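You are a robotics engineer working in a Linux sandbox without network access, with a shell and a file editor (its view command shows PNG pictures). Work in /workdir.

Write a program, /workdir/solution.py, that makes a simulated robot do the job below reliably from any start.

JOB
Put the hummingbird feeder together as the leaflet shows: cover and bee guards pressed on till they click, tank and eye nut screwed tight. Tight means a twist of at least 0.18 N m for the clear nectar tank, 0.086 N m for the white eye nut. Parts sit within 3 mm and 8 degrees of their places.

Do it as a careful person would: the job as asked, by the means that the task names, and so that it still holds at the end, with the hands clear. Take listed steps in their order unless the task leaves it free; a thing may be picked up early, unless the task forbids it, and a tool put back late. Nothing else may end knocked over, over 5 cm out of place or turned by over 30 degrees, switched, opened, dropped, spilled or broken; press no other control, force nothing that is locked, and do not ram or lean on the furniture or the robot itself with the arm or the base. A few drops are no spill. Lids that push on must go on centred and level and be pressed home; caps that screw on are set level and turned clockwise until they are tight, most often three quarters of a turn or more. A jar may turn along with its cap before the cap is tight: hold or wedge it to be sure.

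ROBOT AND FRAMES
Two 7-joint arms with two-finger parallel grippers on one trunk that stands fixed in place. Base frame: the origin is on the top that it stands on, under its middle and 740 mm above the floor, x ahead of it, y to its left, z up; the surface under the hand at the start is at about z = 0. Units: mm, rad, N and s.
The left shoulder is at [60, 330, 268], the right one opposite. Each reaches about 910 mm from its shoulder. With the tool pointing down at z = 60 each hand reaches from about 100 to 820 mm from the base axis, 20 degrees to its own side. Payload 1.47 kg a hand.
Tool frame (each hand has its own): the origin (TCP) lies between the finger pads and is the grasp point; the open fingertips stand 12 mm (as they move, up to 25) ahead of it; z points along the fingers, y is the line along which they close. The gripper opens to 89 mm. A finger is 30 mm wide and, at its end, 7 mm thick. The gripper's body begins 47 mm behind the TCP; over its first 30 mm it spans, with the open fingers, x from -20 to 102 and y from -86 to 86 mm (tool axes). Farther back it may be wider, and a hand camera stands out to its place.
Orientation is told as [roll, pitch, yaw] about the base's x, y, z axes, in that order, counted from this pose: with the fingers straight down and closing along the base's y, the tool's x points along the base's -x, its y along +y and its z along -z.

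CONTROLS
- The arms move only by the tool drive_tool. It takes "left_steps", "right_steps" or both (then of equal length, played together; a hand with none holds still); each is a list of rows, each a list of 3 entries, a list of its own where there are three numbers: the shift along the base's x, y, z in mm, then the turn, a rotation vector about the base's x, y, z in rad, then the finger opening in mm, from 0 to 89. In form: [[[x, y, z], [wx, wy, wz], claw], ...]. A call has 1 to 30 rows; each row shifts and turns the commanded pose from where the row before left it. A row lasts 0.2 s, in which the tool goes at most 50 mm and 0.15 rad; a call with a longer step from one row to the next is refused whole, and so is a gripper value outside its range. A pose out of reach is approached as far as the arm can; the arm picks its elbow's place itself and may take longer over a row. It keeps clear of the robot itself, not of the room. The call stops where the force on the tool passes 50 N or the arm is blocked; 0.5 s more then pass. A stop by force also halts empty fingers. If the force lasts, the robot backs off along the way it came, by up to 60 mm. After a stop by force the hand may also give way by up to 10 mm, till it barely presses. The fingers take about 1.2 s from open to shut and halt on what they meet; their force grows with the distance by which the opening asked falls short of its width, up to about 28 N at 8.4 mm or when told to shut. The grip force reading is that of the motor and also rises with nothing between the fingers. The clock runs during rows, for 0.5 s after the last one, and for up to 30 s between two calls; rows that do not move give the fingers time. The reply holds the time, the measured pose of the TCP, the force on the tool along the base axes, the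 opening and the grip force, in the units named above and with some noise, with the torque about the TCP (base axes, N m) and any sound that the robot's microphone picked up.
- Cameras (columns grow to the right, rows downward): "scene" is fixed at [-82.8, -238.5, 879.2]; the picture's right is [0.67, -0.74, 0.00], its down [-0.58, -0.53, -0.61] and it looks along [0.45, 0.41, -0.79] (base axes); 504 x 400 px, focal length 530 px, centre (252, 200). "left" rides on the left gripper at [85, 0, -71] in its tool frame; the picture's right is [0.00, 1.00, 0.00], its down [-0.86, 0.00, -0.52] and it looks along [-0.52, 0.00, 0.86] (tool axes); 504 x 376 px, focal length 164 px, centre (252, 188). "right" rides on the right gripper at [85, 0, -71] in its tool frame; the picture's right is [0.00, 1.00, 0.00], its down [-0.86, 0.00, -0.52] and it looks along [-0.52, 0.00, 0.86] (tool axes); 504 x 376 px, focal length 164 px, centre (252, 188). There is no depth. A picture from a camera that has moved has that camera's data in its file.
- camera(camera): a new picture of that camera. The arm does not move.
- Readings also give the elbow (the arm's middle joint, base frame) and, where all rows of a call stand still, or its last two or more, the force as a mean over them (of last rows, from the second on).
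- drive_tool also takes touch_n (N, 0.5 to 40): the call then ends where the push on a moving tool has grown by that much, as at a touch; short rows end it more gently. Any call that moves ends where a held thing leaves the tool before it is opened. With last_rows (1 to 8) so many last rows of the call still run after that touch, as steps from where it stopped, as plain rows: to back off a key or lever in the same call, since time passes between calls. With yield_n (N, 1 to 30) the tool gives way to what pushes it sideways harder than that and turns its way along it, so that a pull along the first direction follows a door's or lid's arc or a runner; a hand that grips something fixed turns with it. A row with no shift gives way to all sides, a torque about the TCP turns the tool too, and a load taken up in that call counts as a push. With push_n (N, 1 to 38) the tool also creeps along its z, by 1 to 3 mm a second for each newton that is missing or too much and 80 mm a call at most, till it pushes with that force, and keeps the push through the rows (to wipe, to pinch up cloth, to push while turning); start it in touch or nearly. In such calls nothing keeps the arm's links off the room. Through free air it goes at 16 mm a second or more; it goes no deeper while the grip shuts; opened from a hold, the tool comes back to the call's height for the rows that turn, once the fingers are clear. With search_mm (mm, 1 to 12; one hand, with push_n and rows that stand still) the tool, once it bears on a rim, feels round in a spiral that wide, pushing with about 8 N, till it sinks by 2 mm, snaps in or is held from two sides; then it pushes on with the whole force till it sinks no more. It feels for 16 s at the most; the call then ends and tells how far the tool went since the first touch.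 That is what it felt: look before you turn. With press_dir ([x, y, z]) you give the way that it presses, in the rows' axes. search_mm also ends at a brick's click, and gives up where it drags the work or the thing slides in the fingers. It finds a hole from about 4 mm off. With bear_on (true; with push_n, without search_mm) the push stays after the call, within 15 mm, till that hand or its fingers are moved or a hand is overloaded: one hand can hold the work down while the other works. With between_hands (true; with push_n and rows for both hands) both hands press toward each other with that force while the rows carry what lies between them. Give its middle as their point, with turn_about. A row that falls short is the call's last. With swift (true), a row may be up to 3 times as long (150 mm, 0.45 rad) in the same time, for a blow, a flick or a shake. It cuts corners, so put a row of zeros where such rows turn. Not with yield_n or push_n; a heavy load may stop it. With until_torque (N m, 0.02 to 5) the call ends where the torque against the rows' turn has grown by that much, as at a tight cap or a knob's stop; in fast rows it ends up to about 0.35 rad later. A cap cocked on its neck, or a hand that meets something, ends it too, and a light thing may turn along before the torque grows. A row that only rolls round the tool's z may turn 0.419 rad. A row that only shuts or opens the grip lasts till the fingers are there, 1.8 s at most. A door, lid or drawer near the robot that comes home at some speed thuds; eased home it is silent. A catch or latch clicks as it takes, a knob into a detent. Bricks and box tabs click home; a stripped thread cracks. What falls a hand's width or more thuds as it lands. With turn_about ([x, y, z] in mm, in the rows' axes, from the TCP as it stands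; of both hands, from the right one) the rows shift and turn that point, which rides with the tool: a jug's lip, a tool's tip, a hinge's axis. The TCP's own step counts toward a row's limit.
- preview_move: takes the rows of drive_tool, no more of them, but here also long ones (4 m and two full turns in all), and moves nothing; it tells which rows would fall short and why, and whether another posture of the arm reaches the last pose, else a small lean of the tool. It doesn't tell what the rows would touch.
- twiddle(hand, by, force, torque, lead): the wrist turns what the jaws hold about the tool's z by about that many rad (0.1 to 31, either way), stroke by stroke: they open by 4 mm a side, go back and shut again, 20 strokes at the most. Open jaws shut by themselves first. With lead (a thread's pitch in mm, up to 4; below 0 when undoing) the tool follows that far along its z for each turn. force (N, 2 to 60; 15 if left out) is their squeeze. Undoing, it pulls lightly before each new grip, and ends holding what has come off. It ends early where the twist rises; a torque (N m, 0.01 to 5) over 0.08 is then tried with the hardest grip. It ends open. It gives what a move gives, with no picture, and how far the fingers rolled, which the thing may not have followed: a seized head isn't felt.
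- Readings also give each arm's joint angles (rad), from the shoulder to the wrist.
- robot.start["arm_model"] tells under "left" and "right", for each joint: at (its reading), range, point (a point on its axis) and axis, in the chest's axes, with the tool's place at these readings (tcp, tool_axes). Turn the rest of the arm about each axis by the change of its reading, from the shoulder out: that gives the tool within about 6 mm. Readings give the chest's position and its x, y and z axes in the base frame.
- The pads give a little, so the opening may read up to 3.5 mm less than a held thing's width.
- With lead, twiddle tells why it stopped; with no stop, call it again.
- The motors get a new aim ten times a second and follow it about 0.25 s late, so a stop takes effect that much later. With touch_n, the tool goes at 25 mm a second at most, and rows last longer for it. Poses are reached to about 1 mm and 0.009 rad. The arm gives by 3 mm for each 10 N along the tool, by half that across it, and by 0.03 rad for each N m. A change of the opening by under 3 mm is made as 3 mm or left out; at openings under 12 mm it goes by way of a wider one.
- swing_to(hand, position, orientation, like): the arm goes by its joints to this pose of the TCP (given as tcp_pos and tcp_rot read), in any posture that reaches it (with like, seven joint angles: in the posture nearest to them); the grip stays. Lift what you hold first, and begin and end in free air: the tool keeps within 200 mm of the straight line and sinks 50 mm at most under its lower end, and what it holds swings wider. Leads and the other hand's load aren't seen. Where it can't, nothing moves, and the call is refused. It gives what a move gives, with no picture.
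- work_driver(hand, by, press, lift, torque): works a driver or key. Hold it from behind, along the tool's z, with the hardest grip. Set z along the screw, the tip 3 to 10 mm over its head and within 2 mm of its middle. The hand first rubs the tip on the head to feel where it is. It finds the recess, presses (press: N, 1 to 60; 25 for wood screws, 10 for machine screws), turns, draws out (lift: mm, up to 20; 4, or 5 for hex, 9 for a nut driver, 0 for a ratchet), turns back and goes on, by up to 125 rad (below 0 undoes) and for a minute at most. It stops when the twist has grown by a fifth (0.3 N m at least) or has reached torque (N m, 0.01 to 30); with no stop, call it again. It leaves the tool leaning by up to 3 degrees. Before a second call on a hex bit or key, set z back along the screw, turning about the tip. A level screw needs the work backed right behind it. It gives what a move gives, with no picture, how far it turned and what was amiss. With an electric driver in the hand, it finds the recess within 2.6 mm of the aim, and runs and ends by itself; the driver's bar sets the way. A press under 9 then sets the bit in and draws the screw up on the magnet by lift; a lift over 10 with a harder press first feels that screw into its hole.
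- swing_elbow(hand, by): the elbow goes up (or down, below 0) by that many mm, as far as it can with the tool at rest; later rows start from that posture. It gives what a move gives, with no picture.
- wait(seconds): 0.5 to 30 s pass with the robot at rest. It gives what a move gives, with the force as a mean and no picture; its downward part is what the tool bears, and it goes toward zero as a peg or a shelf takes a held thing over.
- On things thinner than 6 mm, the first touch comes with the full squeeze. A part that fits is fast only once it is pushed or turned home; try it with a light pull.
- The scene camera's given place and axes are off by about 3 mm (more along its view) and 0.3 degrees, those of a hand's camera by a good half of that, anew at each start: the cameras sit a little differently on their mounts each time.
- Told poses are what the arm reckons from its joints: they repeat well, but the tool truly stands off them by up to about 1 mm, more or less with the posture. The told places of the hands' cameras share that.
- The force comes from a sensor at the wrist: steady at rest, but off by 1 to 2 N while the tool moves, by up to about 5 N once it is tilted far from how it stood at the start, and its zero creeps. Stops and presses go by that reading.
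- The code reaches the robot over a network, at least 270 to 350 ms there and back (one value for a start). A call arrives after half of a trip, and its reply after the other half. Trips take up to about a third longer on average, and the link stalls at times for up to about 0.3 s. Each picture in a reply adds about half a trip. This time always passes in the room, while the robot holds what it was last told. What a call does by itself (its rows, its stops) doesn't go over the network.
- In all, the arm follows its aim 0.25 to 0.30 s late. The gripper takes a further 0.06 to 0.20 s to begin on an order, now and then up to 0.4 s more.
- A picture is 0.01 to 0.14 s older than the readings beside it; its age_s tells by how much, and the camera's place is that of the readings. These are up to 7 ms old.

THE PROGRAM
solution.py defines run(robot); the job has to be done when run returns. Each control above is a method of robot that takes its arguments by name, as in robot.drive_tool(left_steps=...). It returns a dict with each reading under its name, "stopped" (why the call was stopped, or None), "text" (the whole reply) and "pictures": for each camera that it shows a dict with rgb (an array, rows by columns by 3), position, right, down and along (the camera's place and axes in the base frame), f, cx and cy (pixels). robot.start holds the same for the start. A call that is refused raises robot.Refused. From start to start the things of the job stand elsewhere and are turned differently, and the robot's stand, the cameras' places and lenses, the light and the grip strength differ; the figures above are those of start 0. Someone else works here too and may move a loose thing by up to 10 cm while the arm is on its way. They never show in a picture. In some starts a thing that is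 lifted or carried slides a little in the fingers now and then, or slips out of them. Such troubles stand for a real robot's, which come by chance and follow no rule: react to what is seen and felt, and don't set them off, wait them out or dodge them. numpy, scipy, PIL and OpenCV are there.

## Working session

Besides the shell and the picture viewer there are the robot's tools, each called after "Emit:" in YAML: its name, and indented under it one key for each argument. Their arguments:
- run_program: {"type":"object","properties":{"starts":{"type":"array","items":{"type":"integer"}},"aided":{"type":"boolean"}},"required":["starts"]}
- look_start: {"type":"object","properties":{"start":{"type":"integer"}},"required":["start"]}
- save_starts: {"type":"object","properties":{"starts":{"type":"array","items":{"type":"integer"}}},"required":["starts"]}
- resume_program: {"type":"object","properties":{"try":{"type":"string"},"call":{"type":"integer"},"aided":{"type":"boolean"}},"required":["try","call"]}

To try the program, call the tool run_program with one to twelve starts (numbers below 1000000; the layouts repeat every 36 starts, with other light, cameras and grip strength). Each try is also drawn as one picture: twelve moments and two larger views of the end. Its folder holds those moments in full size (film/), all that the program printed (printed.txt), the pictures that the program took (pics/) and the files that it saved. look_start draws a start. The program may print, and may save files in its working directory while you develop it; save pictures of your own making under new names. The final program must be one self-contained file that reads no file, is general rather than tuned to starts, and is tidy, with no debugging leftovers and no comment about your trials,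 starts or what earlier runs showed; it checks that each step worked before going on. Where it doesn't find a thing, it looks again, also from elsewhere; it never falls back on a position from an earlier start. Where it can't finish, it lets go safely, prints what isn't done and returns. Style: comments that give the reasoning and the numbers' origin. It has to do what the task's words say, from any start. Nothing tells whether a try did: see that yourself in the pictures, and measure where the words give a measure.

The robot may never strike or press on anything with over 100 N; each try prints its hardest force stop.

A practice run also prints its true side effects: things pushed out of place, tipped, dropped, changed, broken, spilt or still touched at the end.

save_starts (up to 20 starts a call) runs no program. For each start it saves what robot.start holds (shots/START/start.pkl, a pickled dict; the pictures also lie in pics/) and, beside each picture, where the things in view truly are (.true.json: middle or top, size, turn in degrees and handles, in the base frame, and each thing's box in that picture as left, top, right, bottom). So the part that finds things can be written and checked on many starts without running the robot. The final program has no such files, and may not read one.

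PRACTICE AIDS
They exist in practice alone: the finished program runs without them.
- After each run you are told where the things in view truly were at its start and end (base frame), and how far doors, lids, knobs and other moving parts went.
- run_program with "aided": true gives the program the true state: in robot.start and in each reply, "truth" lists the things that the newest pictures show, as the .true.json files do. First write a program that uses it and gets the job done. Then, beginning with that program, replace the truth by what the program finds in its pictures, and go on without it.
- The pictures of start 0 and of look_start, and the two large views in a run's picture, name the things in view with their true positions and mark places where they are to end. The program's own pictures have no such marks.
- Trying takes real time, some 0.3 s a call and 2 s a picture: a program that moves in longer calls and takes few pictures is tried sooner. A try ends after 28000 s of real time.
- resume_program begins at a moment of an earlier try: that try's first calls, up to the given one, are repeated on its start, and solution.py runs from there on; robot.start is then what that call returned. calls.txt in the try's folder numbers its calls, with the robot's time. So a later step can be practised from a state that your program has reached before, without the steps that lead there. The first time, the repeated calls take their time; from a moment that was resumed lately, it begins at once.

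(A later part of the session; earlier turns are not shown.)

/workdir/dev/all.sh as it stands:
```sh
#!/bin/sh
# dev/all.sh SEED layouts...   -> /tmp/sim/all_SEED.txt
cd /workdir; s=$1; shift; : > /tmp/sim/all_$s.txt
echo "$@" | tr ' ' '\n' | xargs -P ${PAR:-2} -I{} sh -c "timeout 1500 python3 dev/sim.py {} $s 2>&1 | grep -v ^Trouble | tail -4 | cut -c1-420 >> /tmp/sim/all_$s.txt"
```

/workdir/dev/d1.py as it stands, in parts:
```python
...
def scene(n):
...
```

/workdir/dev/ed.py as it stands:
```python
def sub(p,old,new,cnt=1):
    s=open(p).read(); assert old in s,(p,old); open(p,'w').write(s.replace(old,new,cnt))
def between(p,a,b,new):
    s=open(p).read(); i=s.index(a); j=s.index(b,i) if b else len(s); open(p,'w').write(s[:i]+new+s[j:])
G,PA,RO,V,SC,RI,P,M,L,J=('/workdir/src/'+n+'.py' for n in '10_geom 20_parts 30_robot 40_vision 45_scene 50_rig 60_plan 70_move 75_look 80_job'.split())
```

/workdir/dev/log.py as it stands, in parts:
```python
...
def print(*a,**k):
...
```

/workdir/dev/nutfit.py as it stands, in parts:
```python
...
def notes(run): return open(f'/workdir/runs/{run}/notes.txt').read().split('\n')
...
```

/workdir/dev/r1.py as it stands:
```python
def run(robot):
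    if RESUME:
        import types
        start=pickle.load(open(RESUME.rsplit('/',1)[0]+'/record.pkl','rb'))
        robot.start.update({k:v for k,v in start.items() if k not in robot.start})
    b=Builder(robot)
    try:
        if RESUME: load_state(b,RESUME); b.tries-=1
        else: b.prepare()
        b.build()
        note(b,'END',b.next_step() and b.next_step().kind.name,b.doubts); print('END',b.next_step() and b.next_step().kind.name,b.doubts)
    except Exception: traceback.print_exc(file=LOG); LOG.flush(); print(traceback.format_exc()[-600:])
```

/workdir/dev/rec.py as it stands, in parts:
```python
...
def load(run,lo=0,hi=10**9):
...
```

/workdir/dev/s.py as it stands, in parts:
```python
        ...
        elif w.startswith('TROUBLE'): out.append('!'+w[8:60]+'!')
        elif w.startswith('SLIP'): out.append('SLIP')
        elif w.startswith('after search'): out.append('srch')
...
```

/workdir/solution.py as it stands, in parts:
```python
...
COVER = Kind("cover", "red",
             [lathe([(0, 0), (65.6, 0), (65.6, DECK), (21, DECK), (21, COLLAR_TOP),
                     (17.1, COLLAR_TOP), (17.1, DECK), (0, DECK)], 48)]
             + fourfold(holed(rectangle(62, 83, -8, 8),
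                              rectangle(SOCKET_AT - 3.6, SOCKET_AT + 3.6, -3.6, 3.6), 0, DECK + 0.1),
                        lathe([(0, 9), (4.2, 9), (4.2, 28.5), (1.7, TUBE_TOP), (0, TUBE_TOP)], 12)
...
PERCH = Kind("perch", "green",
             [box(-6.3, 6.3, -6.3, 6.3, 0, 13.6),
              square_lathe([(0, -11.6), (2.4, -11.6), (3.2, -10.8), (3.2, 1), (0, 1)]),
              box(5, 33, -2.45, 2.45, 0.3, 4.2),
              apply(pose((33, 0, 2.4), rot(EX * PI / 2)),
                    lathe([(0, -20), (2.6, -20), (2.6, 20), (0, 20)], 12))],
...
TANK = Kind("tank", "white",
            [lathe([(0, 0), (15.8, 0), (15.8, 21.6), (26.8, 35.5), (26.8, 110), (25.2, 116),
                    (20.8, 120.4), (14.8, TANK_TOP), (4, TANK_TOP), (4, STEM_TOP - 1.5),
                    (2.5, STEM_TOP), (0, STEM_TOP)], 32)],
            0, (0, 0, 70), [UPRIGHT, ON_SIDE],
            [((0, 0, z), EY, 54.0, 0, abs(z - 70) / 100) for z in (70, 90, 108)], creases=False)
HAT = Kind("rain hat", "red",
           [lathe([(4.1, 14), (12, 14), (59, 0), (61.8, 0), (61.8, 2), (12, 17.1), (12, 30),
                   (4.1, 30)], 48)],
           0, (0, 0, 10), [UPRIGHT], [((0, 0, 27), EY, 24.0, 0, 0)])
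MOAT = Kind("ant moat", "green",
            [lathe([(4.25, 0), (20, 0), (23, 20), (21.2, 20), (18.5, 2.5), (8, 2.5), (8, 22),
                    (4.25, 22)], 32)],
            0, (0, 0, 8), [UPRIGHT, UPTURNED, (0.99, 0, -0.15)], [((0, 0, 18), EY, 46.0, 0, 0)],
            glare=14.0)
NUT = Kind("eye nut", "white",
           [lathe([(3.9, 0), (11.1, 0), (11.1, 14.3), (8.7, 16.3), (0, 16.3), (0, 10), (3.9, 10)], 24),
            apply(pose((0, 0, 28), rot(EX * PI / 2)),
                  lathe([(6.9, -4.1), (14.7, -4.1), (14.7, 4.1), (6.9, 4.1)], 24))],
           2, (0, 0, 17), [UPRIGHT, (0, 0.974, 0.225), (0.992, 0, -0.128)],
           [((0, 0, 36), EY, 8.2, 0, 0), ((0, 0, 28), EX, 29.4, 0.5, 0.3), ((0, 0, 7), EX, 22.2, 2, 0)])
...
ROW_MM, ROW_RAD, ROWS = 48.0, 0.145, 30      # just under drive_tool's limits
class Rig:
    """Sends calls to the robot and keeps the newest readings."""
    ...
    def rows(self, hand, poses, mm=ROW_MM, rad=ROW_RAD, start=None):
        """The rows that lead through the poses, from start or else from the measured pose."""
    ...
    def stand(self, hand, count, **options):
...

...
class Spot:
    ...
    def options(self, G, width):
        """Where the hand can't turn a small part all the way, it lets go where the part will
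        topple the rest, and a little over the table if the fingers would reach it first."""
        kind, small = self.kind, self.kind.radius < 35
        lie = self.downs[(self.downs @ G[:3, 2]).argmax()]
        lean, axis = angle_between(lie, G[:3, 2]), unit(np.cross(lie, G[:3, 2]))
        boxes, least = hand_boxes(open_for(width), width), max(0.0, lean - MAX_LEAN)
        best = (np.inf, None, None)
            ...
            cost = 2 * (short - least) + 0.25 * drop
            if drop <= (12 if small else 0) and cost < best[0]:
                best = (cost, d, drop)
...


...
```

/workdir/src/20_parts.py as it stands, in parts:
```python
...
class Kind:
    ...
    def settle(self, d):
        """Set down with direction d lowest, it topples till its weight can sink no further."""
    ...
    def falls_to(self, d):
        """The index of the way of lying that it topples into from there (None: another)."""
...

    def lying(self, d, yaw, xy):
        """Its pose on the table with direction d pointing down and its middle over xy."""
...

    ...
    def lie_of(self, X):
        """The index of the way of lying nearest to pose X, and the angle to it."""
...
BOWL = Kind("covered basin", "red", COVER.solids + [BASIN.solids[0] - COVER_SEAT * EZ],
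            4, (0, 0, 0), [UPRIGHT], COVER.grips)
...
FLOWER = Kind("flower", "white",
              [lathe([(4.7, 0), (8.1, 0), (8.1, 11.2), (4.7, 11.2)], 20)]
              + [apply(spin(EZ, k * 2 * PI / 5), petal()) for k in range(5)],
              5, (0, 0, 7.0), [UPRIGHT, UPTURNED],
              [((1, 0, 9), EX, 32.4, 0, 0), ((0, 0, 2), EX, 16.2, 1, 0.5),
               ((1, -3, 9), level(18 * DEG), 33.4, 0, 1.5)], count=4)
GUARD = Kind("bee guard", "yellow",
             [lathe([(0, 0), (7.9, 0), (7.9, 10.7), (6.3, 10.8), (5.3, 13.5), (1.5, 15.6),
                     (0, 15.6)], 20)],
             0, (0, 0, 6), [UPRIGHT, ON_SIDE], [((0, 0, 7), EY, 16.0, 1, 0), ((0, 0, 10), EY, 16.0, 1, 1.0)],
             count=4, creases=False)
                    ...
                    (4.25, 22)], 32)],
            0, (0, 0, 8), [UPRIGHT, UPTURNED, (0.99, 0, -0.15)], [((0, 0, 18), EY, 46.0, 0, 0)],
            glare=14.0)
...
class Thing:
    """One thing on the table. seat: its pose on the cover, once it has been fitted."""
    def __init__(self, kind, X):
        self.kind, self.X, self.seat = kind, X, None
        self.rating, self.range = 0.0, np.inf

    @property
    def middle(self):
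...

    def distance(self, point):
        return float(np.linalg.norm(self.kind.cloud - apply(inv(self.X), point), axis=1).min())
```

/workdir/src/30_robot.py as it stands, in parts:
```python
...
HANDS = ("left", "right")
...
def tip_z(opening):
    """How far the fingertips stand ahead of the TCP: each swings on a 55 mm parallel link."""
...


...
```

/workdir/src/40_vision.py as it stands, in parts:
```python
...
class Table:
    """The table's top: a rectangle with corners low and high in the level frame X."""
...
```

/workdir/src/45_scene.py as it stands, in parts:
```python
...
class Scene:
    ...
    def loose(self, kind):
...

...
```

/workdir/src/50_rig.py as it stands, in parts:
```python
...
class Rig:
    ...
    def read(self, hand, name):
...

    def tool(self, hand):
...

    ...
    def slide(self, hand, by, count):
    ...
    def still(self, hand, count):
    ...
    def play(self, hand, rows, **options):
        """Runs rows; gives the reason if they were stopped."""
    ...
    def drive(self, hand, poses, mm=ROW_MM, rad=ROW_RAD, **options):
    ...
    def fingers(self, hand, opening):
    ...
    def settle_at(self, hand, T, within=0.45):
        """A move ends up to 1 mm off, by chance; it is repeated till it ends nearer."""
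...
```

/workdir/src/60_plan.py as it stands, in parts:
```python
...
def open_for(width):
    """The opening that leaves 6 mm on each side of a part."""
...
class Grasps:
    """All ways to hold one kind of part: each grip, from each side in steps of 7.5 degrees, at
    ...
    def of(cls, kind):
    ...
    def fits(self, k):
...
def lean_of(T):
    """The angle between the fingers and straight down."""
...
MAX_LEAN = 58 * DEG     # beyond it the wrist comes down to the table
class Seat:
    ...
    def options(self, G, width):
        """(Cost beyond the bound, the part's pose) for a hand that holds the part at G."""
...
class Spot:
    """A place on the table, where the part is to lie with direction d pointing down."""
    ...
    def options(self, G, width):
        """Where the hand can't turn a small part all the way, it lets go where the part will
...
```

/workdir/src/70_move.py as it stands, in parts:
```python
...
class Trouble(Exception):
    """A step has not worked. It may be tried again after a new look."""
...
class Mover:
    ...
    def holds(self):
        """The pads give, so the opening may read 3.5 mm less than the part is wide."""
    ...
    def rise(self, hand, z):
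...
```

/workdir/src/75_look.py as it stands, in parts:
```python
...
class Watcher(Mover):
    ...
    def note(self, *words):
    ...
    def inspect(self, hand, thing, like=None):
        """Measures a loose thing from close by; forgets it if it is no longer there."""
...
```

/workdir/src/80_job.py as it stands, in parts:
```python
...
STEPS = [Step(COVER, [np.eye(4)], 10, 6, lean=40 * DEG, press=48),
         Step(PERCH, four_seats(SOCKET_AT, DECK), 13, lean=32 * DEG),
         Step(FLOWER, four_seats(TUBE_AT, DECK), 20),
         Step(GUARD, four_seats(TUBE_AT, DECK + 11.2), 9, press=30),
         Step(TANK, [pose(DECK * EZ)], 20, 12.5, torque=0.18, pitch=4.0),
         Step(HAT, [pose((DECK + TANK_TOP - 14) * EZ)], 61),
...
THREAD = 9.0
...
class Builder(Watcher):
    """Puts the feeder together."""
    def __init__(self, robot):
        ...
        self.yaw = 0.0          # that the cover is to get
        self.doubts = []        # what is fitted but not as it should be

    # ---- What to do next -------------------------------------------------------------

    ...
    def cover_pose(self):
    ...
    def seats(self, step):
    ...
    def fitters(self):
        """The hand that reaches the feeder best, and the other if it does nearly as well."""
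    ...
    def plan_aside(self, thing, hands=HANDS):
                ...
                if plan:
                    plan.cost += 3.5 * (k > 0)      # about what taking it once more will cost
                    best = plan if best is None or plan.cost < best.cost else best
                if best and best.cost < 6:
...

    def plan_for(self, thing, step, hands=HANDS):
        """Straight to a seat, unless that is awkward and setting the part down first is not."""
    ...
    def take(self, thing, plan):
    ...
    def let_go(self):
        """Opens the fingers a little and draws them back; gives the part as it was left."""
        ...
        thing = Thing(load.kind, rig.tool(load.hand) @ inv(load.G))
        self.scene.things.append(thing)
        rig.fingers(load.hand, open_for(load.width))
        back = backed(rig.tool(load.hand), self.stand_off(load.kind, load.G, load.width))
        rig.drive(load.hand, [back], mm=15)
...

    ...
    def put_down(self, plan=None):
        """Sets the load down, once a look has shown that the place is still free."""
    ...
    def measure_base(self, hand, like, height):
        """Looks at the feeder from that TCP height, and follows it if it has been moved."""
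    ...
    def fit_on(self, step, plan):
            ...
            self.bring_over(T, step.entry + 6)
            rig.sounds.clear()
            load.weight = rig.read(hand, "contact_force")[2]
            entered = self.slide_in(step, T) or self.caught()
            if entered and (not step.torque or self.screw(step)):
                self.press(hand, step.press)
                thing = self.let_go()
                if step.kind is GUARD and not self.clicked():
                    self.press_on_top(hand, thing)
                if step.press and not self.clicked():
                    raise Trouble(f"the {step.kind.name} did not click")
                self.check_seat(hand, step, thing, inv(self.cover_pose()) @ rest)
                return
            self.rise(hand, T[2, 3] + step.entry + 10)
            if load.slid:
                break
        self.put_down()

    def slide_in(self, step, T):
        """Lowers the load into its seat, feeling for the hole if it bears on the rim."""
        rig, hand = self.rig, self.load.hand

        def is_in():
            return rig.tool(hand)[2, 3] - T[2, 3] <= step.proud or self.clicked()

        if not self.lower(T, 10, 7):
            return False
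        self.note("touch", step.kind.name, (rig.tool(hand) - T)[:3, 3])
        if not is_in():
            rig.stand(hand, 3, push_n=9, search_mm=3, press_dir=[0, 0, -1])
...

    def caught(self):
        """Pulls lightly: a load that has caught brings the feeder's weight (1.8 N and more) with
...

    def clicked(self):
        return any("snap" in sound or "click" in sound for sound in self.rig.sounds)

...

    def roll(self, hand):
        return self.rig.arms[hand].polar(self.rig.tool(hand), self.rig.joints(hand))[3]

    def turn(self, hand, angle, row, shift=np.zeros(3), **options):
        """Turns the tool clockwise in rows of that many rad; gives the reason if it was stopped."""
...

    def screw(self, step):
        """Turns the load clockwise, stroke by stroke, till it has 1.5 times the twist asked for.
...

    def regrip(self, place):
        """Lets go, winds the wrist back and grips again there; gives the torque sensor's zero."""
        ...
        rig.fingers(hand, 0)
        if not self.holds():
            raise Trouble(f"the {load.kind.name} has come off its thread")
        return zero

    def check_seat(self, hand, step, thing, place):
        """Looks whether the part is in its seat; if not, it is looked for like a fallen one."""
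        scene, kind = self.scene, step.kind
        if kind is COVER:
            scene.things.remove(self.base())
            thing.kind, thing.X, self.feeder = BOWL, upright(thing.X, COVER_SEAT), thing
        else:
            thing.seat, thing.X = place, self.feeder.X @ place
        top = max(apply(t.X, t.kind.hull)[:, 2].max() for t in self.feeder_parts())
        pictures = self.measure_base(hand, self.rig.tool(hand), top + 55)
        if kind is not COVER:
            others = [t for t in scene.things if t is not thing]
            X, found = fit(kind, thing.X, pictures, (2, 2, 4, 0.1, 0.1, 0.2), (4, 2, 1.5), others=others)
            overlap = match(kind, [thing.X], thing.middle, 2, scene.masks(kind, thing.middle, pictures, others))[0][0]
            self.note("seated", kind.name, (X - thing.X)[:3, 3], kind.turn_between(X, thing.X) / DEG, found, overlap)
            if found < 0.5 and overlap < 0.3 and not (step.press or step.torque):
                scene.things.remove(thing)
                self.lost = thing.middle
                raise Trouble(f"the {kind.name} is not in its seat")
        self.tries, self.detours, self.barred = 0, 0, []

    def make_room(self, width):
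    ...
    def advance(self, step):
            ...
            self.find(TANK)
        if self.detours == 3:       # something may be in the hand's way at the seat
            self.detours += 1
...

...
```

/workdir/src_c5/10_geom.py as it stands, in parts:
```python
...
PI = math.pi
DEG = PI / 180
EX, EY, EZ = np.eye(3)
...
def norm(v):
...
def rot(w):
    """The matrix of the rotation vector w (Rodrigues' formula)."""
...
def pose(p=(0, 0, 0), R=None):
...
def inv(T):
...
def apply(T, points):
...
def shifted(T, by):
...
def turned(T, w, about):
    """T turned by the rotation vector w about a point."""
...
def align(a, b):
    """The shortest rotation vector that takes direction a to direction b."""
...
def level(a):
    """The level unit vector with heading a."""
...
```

```bash
cd /workdir; cat > dev/txt.py <<'E'
import pickle,sys
f=open(f'/workdir/runs/{sys.argv[1]}/record.pkl','rb'); pickle.load(f); n=0; want=set(map(int,sys.argv[2:]))
while n<max(want):
    c,r=pickle.load(f); n+=1
    if n in want: print(n,c,[l for l in r['text'].split('\n') if not any(w in l for w in ('joint angles','_elbow','chest'))], [k for k in r if not k.startswith(('left','right'))])
E
python3 dev/txt.py 033_start6 425 428 429 430; python3 - <<'E'
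import glob,re
# every let-go after a press: what happened
for d in sorted(glob.glob('/workdir/runs/03[13]_*')):
    L=open(d+'/notes.txt').read().split('\n'); out=[]
    for i,l in enumerate(L):
        if 'seated bee guard' in l:
            j=max(k for k in range(i) if ' press ' in L[k])
            p=re.findall(r'-?\d+\.?\d*',L[j].split('press')[1]); s=re.findall(r'-?\d+\.?\d*',l.split('guard')[1])
            out.append(f"{p[0]}N dz{p[3]} seat{s[2]}/{s[3]}")
    print(d[-11:],' | '.join(out))
E
```

```text
425 drive_tool ['clock: 666.9', 'left_tcp_pos: [260.8, 675.8, 349.5]', 'left_tcp_rot: [0.0, 0.002, -2.096]', 'left_contact_force: [0.1, -0.6, 0.4]', 'left_ft_torque: [0.09, 0.01, -0.01]', 'left_opening: 88.9', 'left_finger_force: 0.0', 'right_tcp_pos: [381.8, -112.8, 69.7]', 'right_tcp_rot: [-0.002, -0.131, -2.318]', 'right_contact_force: [0.0, -0.5, 1.5]', 'right_ft_torque: [0.07, 0.03, -0.01]', 'right_opening: 15.1', 'right_finger_force: 27.9', "right joints allow a turn about the tool's z of: [3.316, -2.793]", "stopped in row 14 (right hand): the force on the tool changed by as much as was asked; the commanded pose now lies on the row's line, as far along as the tool got"] ['stopped', 'text', 'clock', 'chest position', 'chest axes', 'stopped in row 14 (right hand)', 'pictures']
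428 drive_tool ['clock: 672.5', 'left_tcp_pos: [260.7, 675.9, 349.5]', 'left_tcp_rot: [0.0, 0.002, -2.096]', 'left_contact_force: [0.3, -0.6, 0.3]', 'left_ft_torque: [0.1, 0.03, -0.02]', 'left_opening: 88.9', 'left_finger_force: 0.1', 'right_tcp_pos: [383.0, -111.4, 63.9]', 'right_tcp_rot: [0.002, -0.113, -2.318]', 'right_contact_force: [-1.8, -2.6, 27.6]', 'right_ft_torque: [0.08, 0.06, 0.01]', 'right_opening: 14.8', 'right_finger_force: 27.7', "right joints allow a turn about the tool's z of: [3.316, -2.793]", 'heard: snap'] ['stopped', 'text', 'clock', 'chest position', 'chest axes', 'heard', 'pictures']
429 drive_tool ['clock: 674.4', 'left_tcp_pos: [260.8, 675.8, 349.5]', 'left_tcp_rot: [0.0, 0.002, -2.096]', 'left_contact_force: [0.3, -0.7, 0.3]', 'left_mean force: [0.24, -0.6, 0.34]', 'left_ft_torque: [0.1, 0.03, -0.01]', 'left_opening: 88.9', 'left_finger_force: 0.0', 'right_tcp_pos: [382.9, -111.5, 64.0]', 'right_tcp_rot: [0.002, -0.112, -2.318]', 'right_contact_force: [0.0, -0.4, 0.5]', 'right_mean force: [-0.12, -0.61, 0.93]', 'right_ft_torque: [0.06, -0.01, 0.0]', 'right_opening: 28.1', 'right_finger_force: 0.0', "right joints allow a turn about the tool's z of: [3.316, -2.793]", 'heard: pop'] ['stopped', 'text', 'clock', 'chest position', 'chest axes', 'heard', 'pictures']
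430 drive_tool ['clock: 675.6', 'left_tcp_pos: [260.8, 675.9, 349.5]', 'left_tcp_rot: [0.0, 0.002, -2.096]', 'left_contact_force: [0.3, -0.6, 0.4]', 'left_ft_torque: [0.09, 0.03, -0.01]', 'left_opening: 88.9', 'left_finger_force: 0.0', 'right_tcp_pos: [378.1, -114.6, 66.8]', 'right_tcp_rot: [0.0, -0.129, -2.318]', 'right_contact_force: [0.0, -0.8, 0.4]', 'right_ft_torque: [0.14, 0.0, -0.01]', 'right_opening: 28.1', 'right_finger_force: 0.1', "right joints allow a turn about the tool's z of: [3.316, -2.793]"] ['stopped', 'text', 'clock', 'chest position', 'chest axes', 'pictures']
/031_start1 30N dz-1.8 seat0.52/0.42 | 30N dz-4. seat3.12/10.84 | 22N dz-9.5 seat1.19/6.17 | 22N dz-9.5 seat0.09/3.18
031_start10 30N dz-6. seat1.5/4.26 | 30N dz-4.7 seat1.79/6.18 | 30N dz-5.5 seat0.01/2.29 | 30N dz-2.5 seat-0.15/9.61
031_start11 30N dz-6.2 seat2.08/10.64 | 30N dz-1.8 seat-0.87/0.57 | 30N dz-4.2 seat0.65/3.38 | 30N dz-2.7 seat1.63/15.95
031_start12 30N dz-6. seat1.97/11.84 | 30N dz-5.6 seat1.31/7.24
031_start14 30N dz-2.2 seat1.29/6.67 | 22N dz-1.7 seat-0.39/1.58 | 15N dz-1.2 seat-0.79/2.31 | 15N dz-1.6 seat-0.83/3.11
031_start17 15N dz-0.9 seat-3.27/3.34 | 22N dz-1.4 seat1.3/6.13 | 30N dz-2.6 seat0.78/7.16
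/031_start6 
/031_start7 22N dz-1.7 seat-3.09/6.74 | 22N dz-1.4 seat1.56/6.33 | 22N dz-1.3 seat-1.1/7.30 | 15N dz-0.8 seat0.43/3.04
033_start12 30N dz-1.7 seat-0.24/2.19 | 30N dz-4.8 seat0.29/3.73 | 22N dz-2.2 seat0.19/2.64 | 30N dz-5.8 seat0.55/3.51
033_start14 30N dz-2. seat-0.08/0.61 | 30N dz-1.5 seat1.3/2.98 | 15N dz-1.1 seat2.84/12.45 | 15N dz-1.4 seat0.61/1.75
033_start15 30N dz-5.3 seat-0.47/2.08 | 22N dz-1.8 seat-0.81/3.84 | 22N dz-1.2 seat-0.13/6.73 | 30N dz-2.4 seat-0.03/1.39
033_start17 15N dz-1.1 seat0.88/5.10 | 22N dz-1.3 seat-2.55/4.52 | 38N dz-10.7 seat-5.32/4.61 | 42N dz-3.1 seat-0.42/0.76
033_start18 22N dz-1.9 seat1.04/3.59 | 22N dz-1.3 seat1.67/8.20 | 22N dz-1.3 seat0.47/2.30 | 30N dz-1.9 seat1.2/3.00
033_start20 30N dz-1.9 seat-1.12/1.03 | 30N dz-1.8 seat0.58/4.62 | 30N dz-5.4 seat-0.09/2.71 | 30N dz-5.3 seat0.93/4.96
033_start33 15N dz-1.3 seat1.17/10.34 | 30N dz-6.6 seat1.17/8.24 | 30N dz-2.5 seat-2.15/4.00 | 30N dz-5.7 seat1.26/7.91
/033_start6 15N dz-1. seat1.28/4.14 | 30N dz-5.8 seat2./3.76 | 22N dz-1.2 seat1.08/9.04 | 15N dz-1.4 seat1.57/6.80
```

```bash
cd /workdir
python3 - <<'E'
exec(open('dev/ed.py').read())
sub(PA,"""[((0, 0, 18), EY, 46.0, 0, 0)],""","""[((0, 0, 18), EY, 46.0, 0, 0), ((0, 0, 6), EY, 43.0, 0, 1.0)],""")
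sub(J,"9, press=30)","9, press=22)")
sub(J,"""        self.doubts = []        # what is fitted but not as it should be
""","""        self.doubts = []        # what is fitted but not as it should be
        self.held_back = np.zeros(3)        # the sum of the shifts made under the present push
""")
between(J,"""            rig.sounds.clear()
            load.weight""","""    def slide_in(""","""            rig.sounds.clear()
            load.weight = rig.read(hand, "contact_force")[2]
            if (self.slide_in(step, T) or self.caught()) and self.make_fast(step, rest):
                return
            self.rise(hand, T[2, 3] + step.entry + 10)
            if load.slid:
                break
        self.put_down()

    def make_fast(self, step, rest):
        \"\"\"Screws or presses the load home, lets go and checks it; False if it isn't on its thread.\"\"\"
        hand, name = self.load.hand, step.kind.name
        if step.torque and not self.screw(step, rest @ self.load.G):
            return False
        self.press(hand, step.press)
        thing = self.let_go()
        # A pop while screwing is the cover's; a push down the feeder's axis clicks it on again.
        for _ in range(3):
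            if (step.kind is GUARD and not self.clicked()) or (step.torque and self.last_heard() == "pop"):
                self.press_on_top(hand, thing)
        if step.press and not self.clicked():
            raise Trouble(f"the {name} did not click")
        if self.last_heard() == "pop":
            self.doubts.append(f"something came unclicked when the {name} was fitted")
        self.check_seat(hand, step, thing, inv(self.cover_pose()) @ rest)
        return True

""")
between(J,"""    def clicked(self):""","""    def roll(self, hand):""",'''    def last_heard(self):
        """A push fit snaps or clicks as it takes, and pops when it comes apart."""
        return (["nothing"] + re.findall("snap|click|pop", " ".join(self.rig.sounds)))[-1]

    def clicked(self):
        return self.last_heard() in ("snap", "click")

    def hold_back(self, hand, start):
        """Under load the arm creeps outward and would drag the feeder; this shift undoes that.
        The arm gives by 0.15 mm for each newton across the tool."""
        off = start - self.rig.tool(hand)[:3, 3] + 0.15 * self.rig.read(hand, "contact_force")
        shift = np.clip(off, -2, 2) * (1, 1, 0)
        self.held_back = self.held_back + shift
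        return shift

    def relieve(self, hand):
        """Takes the push off, and those shifts with it, or the hand would spring on letting go."""
        rig, shift, self.held_back = self.rig, -self.held_back, np.zeros(3)
        if rig.read(hand, "contact_force")[2] > 5:
            rig.play(hand, rig.slide(hand, shift, 6), push_n=3, press_dir=[0, 0, -1])

    def press(self, hand, most):
        """Pushes harder and harder till the click is heard. Past the 38 N that push_n goes to,
        each mm that the arm is told to sink adds 2.2 N."""
        rig, start = self.rig, self.rig.tool(hand)[:3, 3]
        for push in (15, 22, 28, 33, 38, 42, 45, 48):
            if self.clicked() or push > most:
                break
            back = self.hold_back(hand, start)
            if push <= 38:
                rig.play(hand, rig.slide(hand, back, 5), push_n=push, press_dir=[0, 0, -1])
            else:
                sink = np.clip((push - rig.read(hand, "contact_force")[2]) / 2.2, 0, 2.5)
                rig.play(hand, rig.slide(hand, back - sink * EZ, 2) + rig.still(hand, 2))
            self.note("press", push, rig.tool(hand)[:3, 3] - start, rig.read(hand, "contact_force"), rig.sounds)
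        self.relieve(hand)

    def press_on_top(self, hand, thing):
        """The pads can't push as hard as the shut fingertips can."""
        rig, at = self.rig, self.rig.tool(hand)
        top = apply(thing.X, (0, 0, thing.kind.hull[:, 2].max()))
        T = turned(at, align(at[:3, 2], -EZ), at[:3, 3])
        T[:3, 3] = top + (tip_z(0) + 12) * EZ
        self.rise(hand, T[2, 3])
        rig.fingers(hand, 0)
        rig.drive(hand, [T])
        rig.settle_at(hand, T)
        rig.drive(hand, [shifted(T, -25 * EZ)], mm=1.5, touch_n=5)
        self.press(hand, 48)
        rig.play(hand, rig.slide(hand, 20 * EZ, 3))

''')
between(J,"""    def screw(self, step):""","""    def regrip(self""",'''    def screw(self, step, T):
        """Turns the load clockwise, stroke by stroke, till it is tight; T: the tool's pose then.
        False: it has not caught the thread, or was cocked and has been turned back."""
        rig, hand = self.rig, self.load.hand
        start, zeros = rig.tool(hand)[:3, 3], [rig.twist(hand)]
        length = 2 * PI * THREAD / step.pitch
        total, best = 0.0, 0.0
        for _ in range(30):
            if self.roll(hand) < -2.1 or not self.holds():
                if len(zeros) == 1 and not (self.holds() and self.caught()):
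                    return False
                place = np.r_[start[:2], max(start[2] - total / length * THREAD, T[2, 3])]
                zeros.append(self.regrip(place))
            before, zero = self.roll(hand), np.mean(zeros[-4:])
            # With so light a push the feeder turns along before harm is done.
            stopped = self.turn(hand, before + 2.5, 0.2, push_n=7, until_torque=0.6 * step.torque)
            twist = rig.twist(hand) - zero
            self.note("twist", twist, total + before - self.roll(hand), stopped is not None, rig.tool(hand)[:3, 3], rig.read(hand, "contact_force"))
            if stopped or twist > 0.6 * step.torque or total > 1.3 * length:
                best = max(best, self.tighten(hand, step.torque, zero))
            total += before - self.roll(hand)
            if best > step.torque and len(zeros) == 1 and rig.tool(hand)[2, 3] > T[2, 3] + THREAD / 2:
                self.turn(hand, -total - 0.3, 0.1)
                return False
            if best > 1.5 * step.torque or total > 1.8 * length:
                break
        if best < 1.1 * step.torque:
            self.doubts.append(f"the {step.kind.name} is not tight ({best:.2f} N m)")
        return True

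    def tighten(self, hand, torque, zero):
        """Short turns, up to 1.5 times the twist asked for; gives the most that was reached.
        The feeder is held by its friction on the table, 10 to 15 mm times the push. A hard push
        on its top can lever the cover off, so the push grows only when the twist doesn't."""
        rig, start = self.rig, self.rig.tool(hand)[:3, 3]
        best, push = 0.0, 90 * torque
        for count in range(24):
            if best > 1.5 * torque or self.roll(hand) < -2.6 or (count > 6 and best < 0.6 * torque):
                break
            self.turn(hand, 0.06, 0.015, self.hold_back(hand, start), push_n=min(push, 36))
            twist = rig.twist(hand) - zero
            self.note("tighten", twist, push, rig.tool(hand)[:3, 3] - start, rig.read(hand, "contact_force"))
            if 0.6 * torque < twist < best + 0.15 * torque:
                push += 12 * torque
            best = max(best, twist)
        self.relieve(hand)
        return best

''')
sub(J,"""        if not self.holds():
            raise Trouble(f"the {load.kind.name} has come off its thread")
        return zero
""","""        if not self.holds():
            self.lost = self.let_go().middle
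            raise Trouble(f"the new grip on the {load.kind.name} failed")
        return zero

    def on_thread(self, step):
        \"\"\"The part of a step that has been left standing on its thread, if any.\"\"\"
        seat = self.cover_pose() @ step.seats[0]
        return next((t for t in self.scene.loose(step.kind) if step.torque and t.X[2, 2] > 0.98
                     and norm((t.X - seat)[:2, 3]) < 30 and abs((t.X - seat)[2, 3]) < 15), None)

    def go_on_screwing(self, step, thing):
        \"\"\"Grips such a part where it stands, without lifting it.\"\"\"
        hand = self.fitters()[0]
        self.measure_base(hand, None, apply(thing.X, thing.kind.hull)[:, 2].max() + 60)
        self.inspect(hand, thing)
        plan = self.on_thread(step) and self.plan(thing, lambda _: self.seats(step), [hand])
        if plan:
            plan.lifted = plan.pick
            self.take(thing, plan)
            self.rig.sounds.clear()
            self.load.weight = 0.0
            if not self.make_fast(step, plan.rest):
                self.put_down()
""")
sub(J,"""        if self.detours == 3: ""","""        if self.on_thread(step):
            return self.go_on_screwing(step, self.on_thread(step))
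        if self.detours == 3: """)
E
cat > dev/lies.py <<'E'
# from every way of lying, how many regrasps to the seat?
exec(open('/workdir/dev/rec.py').read())
START=pickle.load(open('/workdir/shots/12/start.pkl','rb'))
for step in STEPS[1:]:
  k=step.kind
  if sys.argv[1:] and k.name.split()[-1] not in sys.argv[1:]: continue
  for li,d in enumerate(k.lies):
    for xy,yaw in (((172,61),0),((450,-450),2),((600,100),4)):
        b=Builder(types.SimpleNamespace(start=START)); b.scene.table=Table(np.eye(4),np.array([-50,-700]),np.array([800,700])); b.calibrated=set(HANDS)
        b.feeder=Thing(BOWL,pose((346,-153,16))); t=Thing(k,k.lying(d,yaw,xy)); b.scene.things=[b.feeder,t]; out=[]
        for n in range(6):
            b.tries=n+1; p=b.plan_for(t,step)
            if not p: out.append('NONE'); break
            out.append(f"{p.hand[0]}{p.cost:.1f}/w{p.width:.0f}/{lean_of(p.pick)/DEG:.0f}>{lean_of(p.rest@p.G)/DEG:.0f}")
            if isinstance(p.goal,Seat): out.append('seat'); break
            dd=k.settle(-p.rest[2,:3]); R=rot(align(p.rest[:3,:3]@dd,-EZ))@p.rest[:3,:3]; m=apply(p.rest,k.middle)
            t.X=pose(np.r_[m[:2]-(R@k.middle)[:2],(k.hull@dd).max()],R); out.append(f'[{k.lie_of(t.X)[0]}]')
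        print(k.name,li,xy,' '.join(out),flush=True)
E
time python3 dev/lies.py
```

```text
perch 0 (172, 61) l1.0/w13/21>0 seat
perch 0 (450, -450) r1.4/w13/21>0 seat
perch 0 (600, 100) l1.0/w13/21>0 seat
perch 1 (172, 61) r5.4/w13/35>58 [0] l1.0/w13/20>0 seat
perch 1 (450, -450) r5.8/w13/35>58 [0] l1.0/w13/20>0 seat
perch 1 (600, 100) l5.4/w13/35>58 [0] l1.0/w13/20>0 seat
perch 2 (172, 61) r4.8/w5/25>58 [0] r1.0/w13/20>0 seat
perch 2 (450, -450) r4.8/w5/55>24 [0] l1.0/w13/20>0 seat
perch 2 (600, 100) l4.9/w5/25>58 [0] l1.0/w13/20>0 seat
perch 3 (172, 61) l4.8/w5/25>58 [0] l1.0/w13/20>0 seat
perch 3 (450, -450) r4.8/w5/25>58 [0] r1.0/w13/20>0 seat
perch 3 (600, 100) l4.9/w5/49>31 [0] r1.0/w13/20>0 seat
perch 4 (172, 61) r4.3/w5/30>31 [0] l1.0/w13/20>0 seat
perch 4 (450, -450) r3.2/w5/56>15 seat
perch 4 (600, 100) l4.7/w5/20>58 [0] l1.0/w13/20>0 seat
perch 5 (172, 61) l4.0/w5/49>23 seat
perch 5 (450, -450) r3.7/w5/56>15 seat
perch 5 (600, 100) l4.0/w5/49>23 seat
flower 0 (172, 61) r0.6/w32/0>0 seat
flower 0 (450, -450) r0.6/w32/0>0 seat
flower 0 (600, 100) l0.6/w32/0>0 seat
flower 1 (172, 61) r4.6/w16/0>0 [1] r4.6/w16/0>0 [1] r4.6/w16/0>0 [1] r4.6/w16/0>0 [1] r4.6/w16/0>0 [1] r4.6/w16/0>0 [1]
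flower 1 (450, -450) r4.6/w16/0>0 [1] r4.6/w16/0>0 [1] r4.6/w16/0>0 [1] r4.6/w16/0>0 [1] r4.6/w16/0>0 [1] r4.6/w16/0>0 [1]
flower 1 (600, 100) l4.6/w16/0>0 [1] l4.6/w16/0>0 [1] l4.6/w16/0>0 [1] l4.6/w16/0>0 [1] l4.6/w16/0>0 [1] l4.6/w16/0>0 [1]
bee guard 0 (172, 61) r0.7/w16/0>0 seat
bee guard 0 (450, -450) r0.7/w16/0>0 seat
bee guard 0 (600, 100) l0.7/w16/0>0 seat
bee guard 1 (172, 61) r3.9/w16/0>58 [0] l0.7/w16/0>0 seat
bee guard 1 (450, -450) r4.0/w16/0>58 [0] l0.7/w16/0>0 seat
bee guard 1 (600, 100) l3.9/w16/0>58 [0] r0.7/w16/0>0 seat
tank 0 (172, 61) r1.1/w54/0>0 seat
tank 0 (450, -450) r1.1/w54/0>0 seat
tank 0 (600, 100) l1.1/w54/0>0 seat
tank 1 (172, 61) l1.7/w54/37>52 [0] r1.1/w54/0>0 seat
tank 1 (450, -450) r1.9/w54/47>45 [0] r1.1/w54/0>0 seat
tank 1 (600, 100) r1.7/w54/52>38 [0] r1.1/w54/0>0 seat
rain hat 0 (172, 61) r0.0/w24/0>0 seat
rain hat 0 (450, -450) r0.0/w24/0>0 seat
rain hat 0 (600, 100) l0.0/w24/0>0 seat
ant moat 0 (172, 61) r0.0/w46/0>0 seat
ant moat 0 (450, -450) r0.0/w46/0>0 seat
ant moat 0 (600, 100) l0.0/w46/0>0 seat
ant moat 1 (172, 61) r4.5/w43/0>0 [1] r4.5/w43/0>0 [1] r4.5/w43/0>0 [1] r4.5/w43/0>0 [1] r4.5/w43/0>0 [1] r4.5/w43/0>0 [1]
ant moat 1 (450, -450) r4.5/w43/0>0 [1] r4.5/w43/0>0 [1] r4.5/w43/0>0 [1] r4.5/w43/0>0 [1] r4.5/w43/0>0 [1] r4.5/w43/0>0 [1]
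ant moat 1 (600, 100) l4.5/w43/0>0 [1] l4.5/w43/0>0 [1] l4.5/w43/0>0 [1] l4.5/w43/0>0 [1] l4.5/w43/0>0 [1] l4.5/w43/0>0 [1]
ant moat 2 (172, 61) l1.6/w46/36>45 [0] l0.0/w46/0>0 seat
ant moat 2 (450, -450) r1.8/w46/36>39 [0] r0.0/w46/0>0 seat
ant moat 2 (600, 100) l1.6/w46/36>45 [0] l0.0/w46/0>0 seat
eye nut 0 (172, 61) l0.4/w8/0>0 seat
eye nut 0 (450, -450) r0.5/w8/0>0 seat
eye nut 0 (600, 100) l0.4/w8/0>0 seat
eye nut 1 (172, 61) r4.7/w29/28>58 [0] l0.4/w8/0>0 seat
eye nut 1 (450, -450) r5.0/w29/28>58 [0] l0.4/w8/0>0 seat
eye nut 1 (600, 100) l3.9/w22/2>2 [1] r4.5/w29/36>58 [0] l0.4/w8/0>0 seat
eye nut 2 (172, 61) l1.9/w8/15>58 [0] l0.4/w8/0>0 seat
eye nut 2 (450, -450) r2.1/w8/30>52 [0] l0.4/w8/0>0 seat
eye nut 2 (600, 100) r1.8/w8/45>38 [0] l0.4/w8/0>0 seat
real	4m9.372s
user	4m5.216s
sys	0m0.594s
```

```bash
cd /workdir; python3 - <<'E'
exec(open('dev/ed.py').read())
sub(J,"""                    plan.cost += 3.5 * (k > 0)      # about what taking it once more will cost
""","""                    # Taking it once more will cost about 3.5. A mere change of place helps once.
                    plan.cost += (k > 0) * (3.5 + 20 * (k == now and thing.moved))
""")
sub(PA,"""        self.rating, self.range = 0.0, np.inf
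""","""        self.rating, self.range = 0.0, np.inf
        self.moved = False      # whether the robot has put it where it lies
""")
sub(PA,"""
    def distance(self, point):
        return float(np.linalg.norm(self.kind.cloud - apply(inv(self.X), point), axis=1).min())
""","")
sub(J,"""        self.scene.things.append(thing)
        rig.fingers(load.hand, open_for(load.width))
""","""        thing.moved = True
        self.scene.things.append(thing)
        rig.fingers(load.hand, open_for(load.width))
""")
s=open('dev/lies.py').read().replace("out.append(f'[{k.lie_of(t.X)[0]}]')","out.append(f'[{k.lie_of(t.X)[0]}]'); t.moved=True"); open('dev/lies.py','w').write(s)
E
grep -n "\.distance(" src/*; time python3 dev/lies.py flower moat
```

```text
flower 0 (172, 61) r0.6/w32/0>0 seat
flower 0 (450, -450) r0.6/w32/0>0 seat
flower 0 (600, 100) l0.6/w32/0>0 seat
flower 1 (172, 61) r4.6/w16/0>0 [1] r24.6/w16/0>0 [1] r24.6/w16/0>0 [1] r24.6/w16/0>0 [1] r24.6/w16/0>0 [1] r24.6/w16/0>0 [1]
flower 1 (450, -450) r4.6/w16/0>0 [1] r24.6/w16/0>0 [1] r24.6/w16/0>0 [1] r24.6/w16/0>0 [1] r24.6/w16/0>0 [1] r24.6/w16/0>0 [1]
flower 1 (600, 100) l4.6/w16/0>0 [1] l24.6/w16/0>0 [1] l24.6/w16/0>0 [1] l24.6/w16/0>0 [1] l24.6/w16/0>0 [1] l24.6/w16/0>0 [1]
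ant moat 0 (172, 61) r0.0/w46/0>0 seat
ant moat 0 (450, -450) r0.0/w46/0>0 seat
ant moat 0 (600, 100) l0.0/w46/0>0 seat
ant moat 1 (172, 61) r4.5/w43/0>0 [1] r7.2/w43/30>58 [2] r1.7/w46/37>39 [0] r0.0/w46/0>0 seat
ant moat 1 (450, -450) r4.5/w43/0>0 [1] r7.2/w43/30>58 [2] r1.7/w46/37>39 [0] r0.0/w46/0>0 seat
ant moat 1 (600, 100) l4.5/w43/0>0 [1] r7.2/w43/30>58 [2] r1.7/w46/37>39 [0] r0.0/w46/0>0 seat
ant moat 2 (172, 61) l1.6/w46/36>45 [0] l0.0/w46/0>0 seat
ant moat 2 (450, -450) r1.8/w46/36>39 [0] r0.0/w46/0>0 seat
ant moat 2 (600, 100) l1.6/w46/36>45 [0] l0.0/w46/0>0 seat
real	1m15.519s
user	1m15.123s
sys	0m0.217s
```

```bash
cd /workdir; cat > dev/t1.py <<'E'
exec(open('/workdir/dev/rec.py').read())
k=FLOWER; gs=Grasps.of(k); X=k.lying(k.lies[1],0,(400,0)); spot=Spot(k,k.lies[0],np.array([400,-300,0.]))
print([(a,[k.falls_to(rot(level(b*DEG)*a*DEG)@(-EZ)) for b in (0,18,36,54,90)]) for a in (60,70,76,80,84,88,92)])
n=0
for i,G in enumerate(gs.G):
    T=X@G; lean=lean_of(T)
    up=T[2]; tips=up[3]+up[2]*gs.tips[i]-15*abs(up[0])-(gs.width[i]/2+13)*abs(up[1])
    if 40*DEG<lean<MAX_LEAN and tips>1.4:
        o=spot.options(G,gs.width[i])
        print(i,gs.width[i],f'lean {lean/DEG:.0f} tips {tips:.1f} cost {gs.cost[i]:.1f}',gs.fits(i),o and (round(o[0][0],1),apply(o[0][1],k.hull)[:,2].min().round(1)))
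E
python3 dev/t1.py | head -40
```

```text
[(60, [0, 0, 0, 0, 0]), (70, [0, 0, 0, 0, 0]), (76, [0, 0, 0, 0, 0]), (80, [0, 0, 0, 0, 0]), (84, [0, 0, 0, 0, 0]), (88, [0, 0, 0, 0, 0]), (92, [0, 0, 0, 0, 0])]
3975 16.2 lean 52 tips 2.6 cost 1.9 False (np.float64(2.6), np.float64(10.4))
3985 16.2 lean 52 tips 5.0 cost 2.4 True []
3986 16.2 lean 52 tips 3.8 cost 2.1 False []
3987 16.2 lean 52 tips 2.6 cost 1.9 False []
4010 16.2 lean 45 tips 2.8 cost 1.9 False []
4011 16.2 lean 45 tips 1.4 cost 1.7 False []
4020 16.2 lean 45 tips 5.0 cost 2.4 True []
4021 16.2 lean 45 tips 3.5 cost 2.1 False []
4022 16.2 lean 45 tips 2.1 cost 1.9 False []
4425 16.2 lean 45 tips 2.8 cost 1.9 False []
4426 16.2 lean 45 tips 1.4 cost 1.7 False []
4435 16.2 lean 45 tips 5.0 cost 2.4 True []
4436 16.2 lean 45 tips 3.5 cost 2.1 False []
4437 16.2 lean 45 tips 2.1 cost 1.9 False []
4460 16.2 lean 52 tips 2.6 cost 1.9 False []
4470 16.2 lean 52 tips 5.0 cost 2.4 True []
4471 16.2 lean 52 tips 3.8 cost 2.1 False []
4472 16.2 lean 52 tips 2.6 cost 1.9 False []
5655 16.2 lean 52 tips 2.6 cost 1.9 False (np.float64(2.6), np.float64(10.4))
5665 16.2 lean 52 tips 5.0 cost 2.4 True []
5666 16.2 lean 52 tips 3.8 cost 2.1 False []
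5667 16.2 lean 52 tips 2.6 cost 1.9 False []
5690 16.2 lean 45 tips 2.8 cost 1.9 False []
5691 16.2 lean 45 tips 1.4 cost 1.7 False []
5700 16.2 lean 45 tips 5.0 cost 2.4 True []
5701 16.2 lean 45 tips 3.5 cost 2.1 False []
5702 16.2 lean 45 tips 2.1 cost 1.9 False []
6105 16.2 lean 45 tips 2.8 cost 1.9 False []
6106 16.2 lean 45 tips 1.4 cost 1.7 False []
6115 16.2 lean 45 tips 5.0 cost 2.4 True []
6116 16.2 lean 45 tips 3.5 cost 2.1 False []
6117 16.2 lean 45 tips 2.1 cost 1.9 False []
6140 16.2 lean 52 tips 2.6 cost 1.9 False []
6150 16.2 lean 52 tips 5.0 cost 2.4 True []
6151 16.2 lean 52 tips 3.8 cost 2.1 False []
6152 16.2 lean 52 tips 2.6 cost 1.9 False []
```

```bash
cd /workdir; python3 - <<'E'
exec(open('dev/ed.py').read())
sub(P,"if drop <= (12 if small else 0)","if drop <= (15 if small else 0)")
E
python3 dev/lies.py flower | tail -3
cat > dev/drop.py <<'E'


# ---- dev: lose loads on purpose
DROPS={}
def plan_drops(robot,n):
    rng=np.random.default_rng(int(abs(robot.start['right_tcp_pos'][0]*1000+robot.start['left_tcp_pos'][1]*10)))
    kinds=[FLOWER,MOAT,GUARD,PERCH,NUT,HAT,COVER,TANK]; p=np.array([4,3,2,2,2,1.5,1,1.]); DROPS['rng']=rng
    for k in rng.choice(len(kinds),n,p=p/p.sum()): DROPS[kinds[k]]=DROPS.get(kinds[k],0)+1
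    note(None,'DROPS',{k.name:v for k,v in DROPS.items() if k!='rng'})
_play=Rig.play; B=[None]
def play(self,hand,rows,**o):
    b=B[0]; load=b and b.load
    if load and load.hand==hand and not o and len(rows)>=7 and self.asked[hand]==0 and rows[0][2]==0 and DROPS.get(load.kind) and sum(norm(r[0]) for r in rows)>120 and DROPS['rng'].random()<.6:
        DROPS[load.kind]-=1; k=int(DROPS['rng'].integers(2,min(len(rows),ROWS)-3))
        _play(self,hand,rows[:k]+[[r[0],r[1],min(89,load.width+14)] for r in rows[k:k+3]]); self.stand(hand,1)
        note(None,'INJECTED DROP',load.kind.name,self.tool(hand)); return 'stopped: the held thing left the tool'
    return _play(self,hand,rows,**o)
Rig.play=play
_prep=Builder.prepare
def prep(self): B[0]=self; plan_drops(self.rig.robot,NDROP); _prep(self)
Builder.prepare=prep
E
cat > mk.sh <<'E'
#!/bin/sh
# [DROP=n] ./mk.sh [runs/NNN_startS/state_CALL.pkl]
cd /workdir && (cat src/[1-8]*.py dev/log.py; if [ -n "$DROP" ]; then echo "NDROP=$DROP"; cat dev/drop.py; fi; if [ -n "$1" ]; then echo "RESUME='/workdir/$1'"; else echo "RESUME=None"; fi; cat dev/r1.py) > solution.py && python3 -m py_compile solution.py
E
sed -i "s/elif w.startswith('SLIP'): out.append('SLIP')/elif w.startswith('SLIP'): out.append('SLIP')\n        elif w.startswith('INJECTED'): out.append('INJ')/" dev/s.py
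dev/all.sh 0 2 4; cat /tmp/sim/all_0.txt
```

```text
flower 1 (172, 61) r4.6/w16/0>0 [1] r24.6/w16/0>0 [1] r24.6/w16/0>0 [1] r24.6/w16/0>0 [1] r24.6/w16/0>0 [1] r24.6/w16/0>0 [1]
flower 1 (450, -450) r4.6/w16/0>0 [1] r24.6/w16/0>0 [1] r24.6/w16/0>0 [1] r24.6/w16/0>0 [1] r24.6/w16/0>0 [1] r24.6/w16/0>0 [1]
flower 1 (600, 100) l4.6/w16/0>0 [1] l24.6/w16/0>0 [1] l24.6/w16/0>0 [1] l24.6/w16/0>0 [1] l24.6/w16/0>0 [1] l24.6/w16/0>0 [1]
4 0 FAILED cover 283 calls 17s aside 2 | [] []
2 0 DONE 702 calls 61s aside 2 | ['SHORT 449 would fall short row 12 joint', 'SHORT 451 would fall short row 1 joint', 'SHORT 457 would fall short row 5 joint', 'swing 457'] ['the left hand did not arrive (out of reach)']
```

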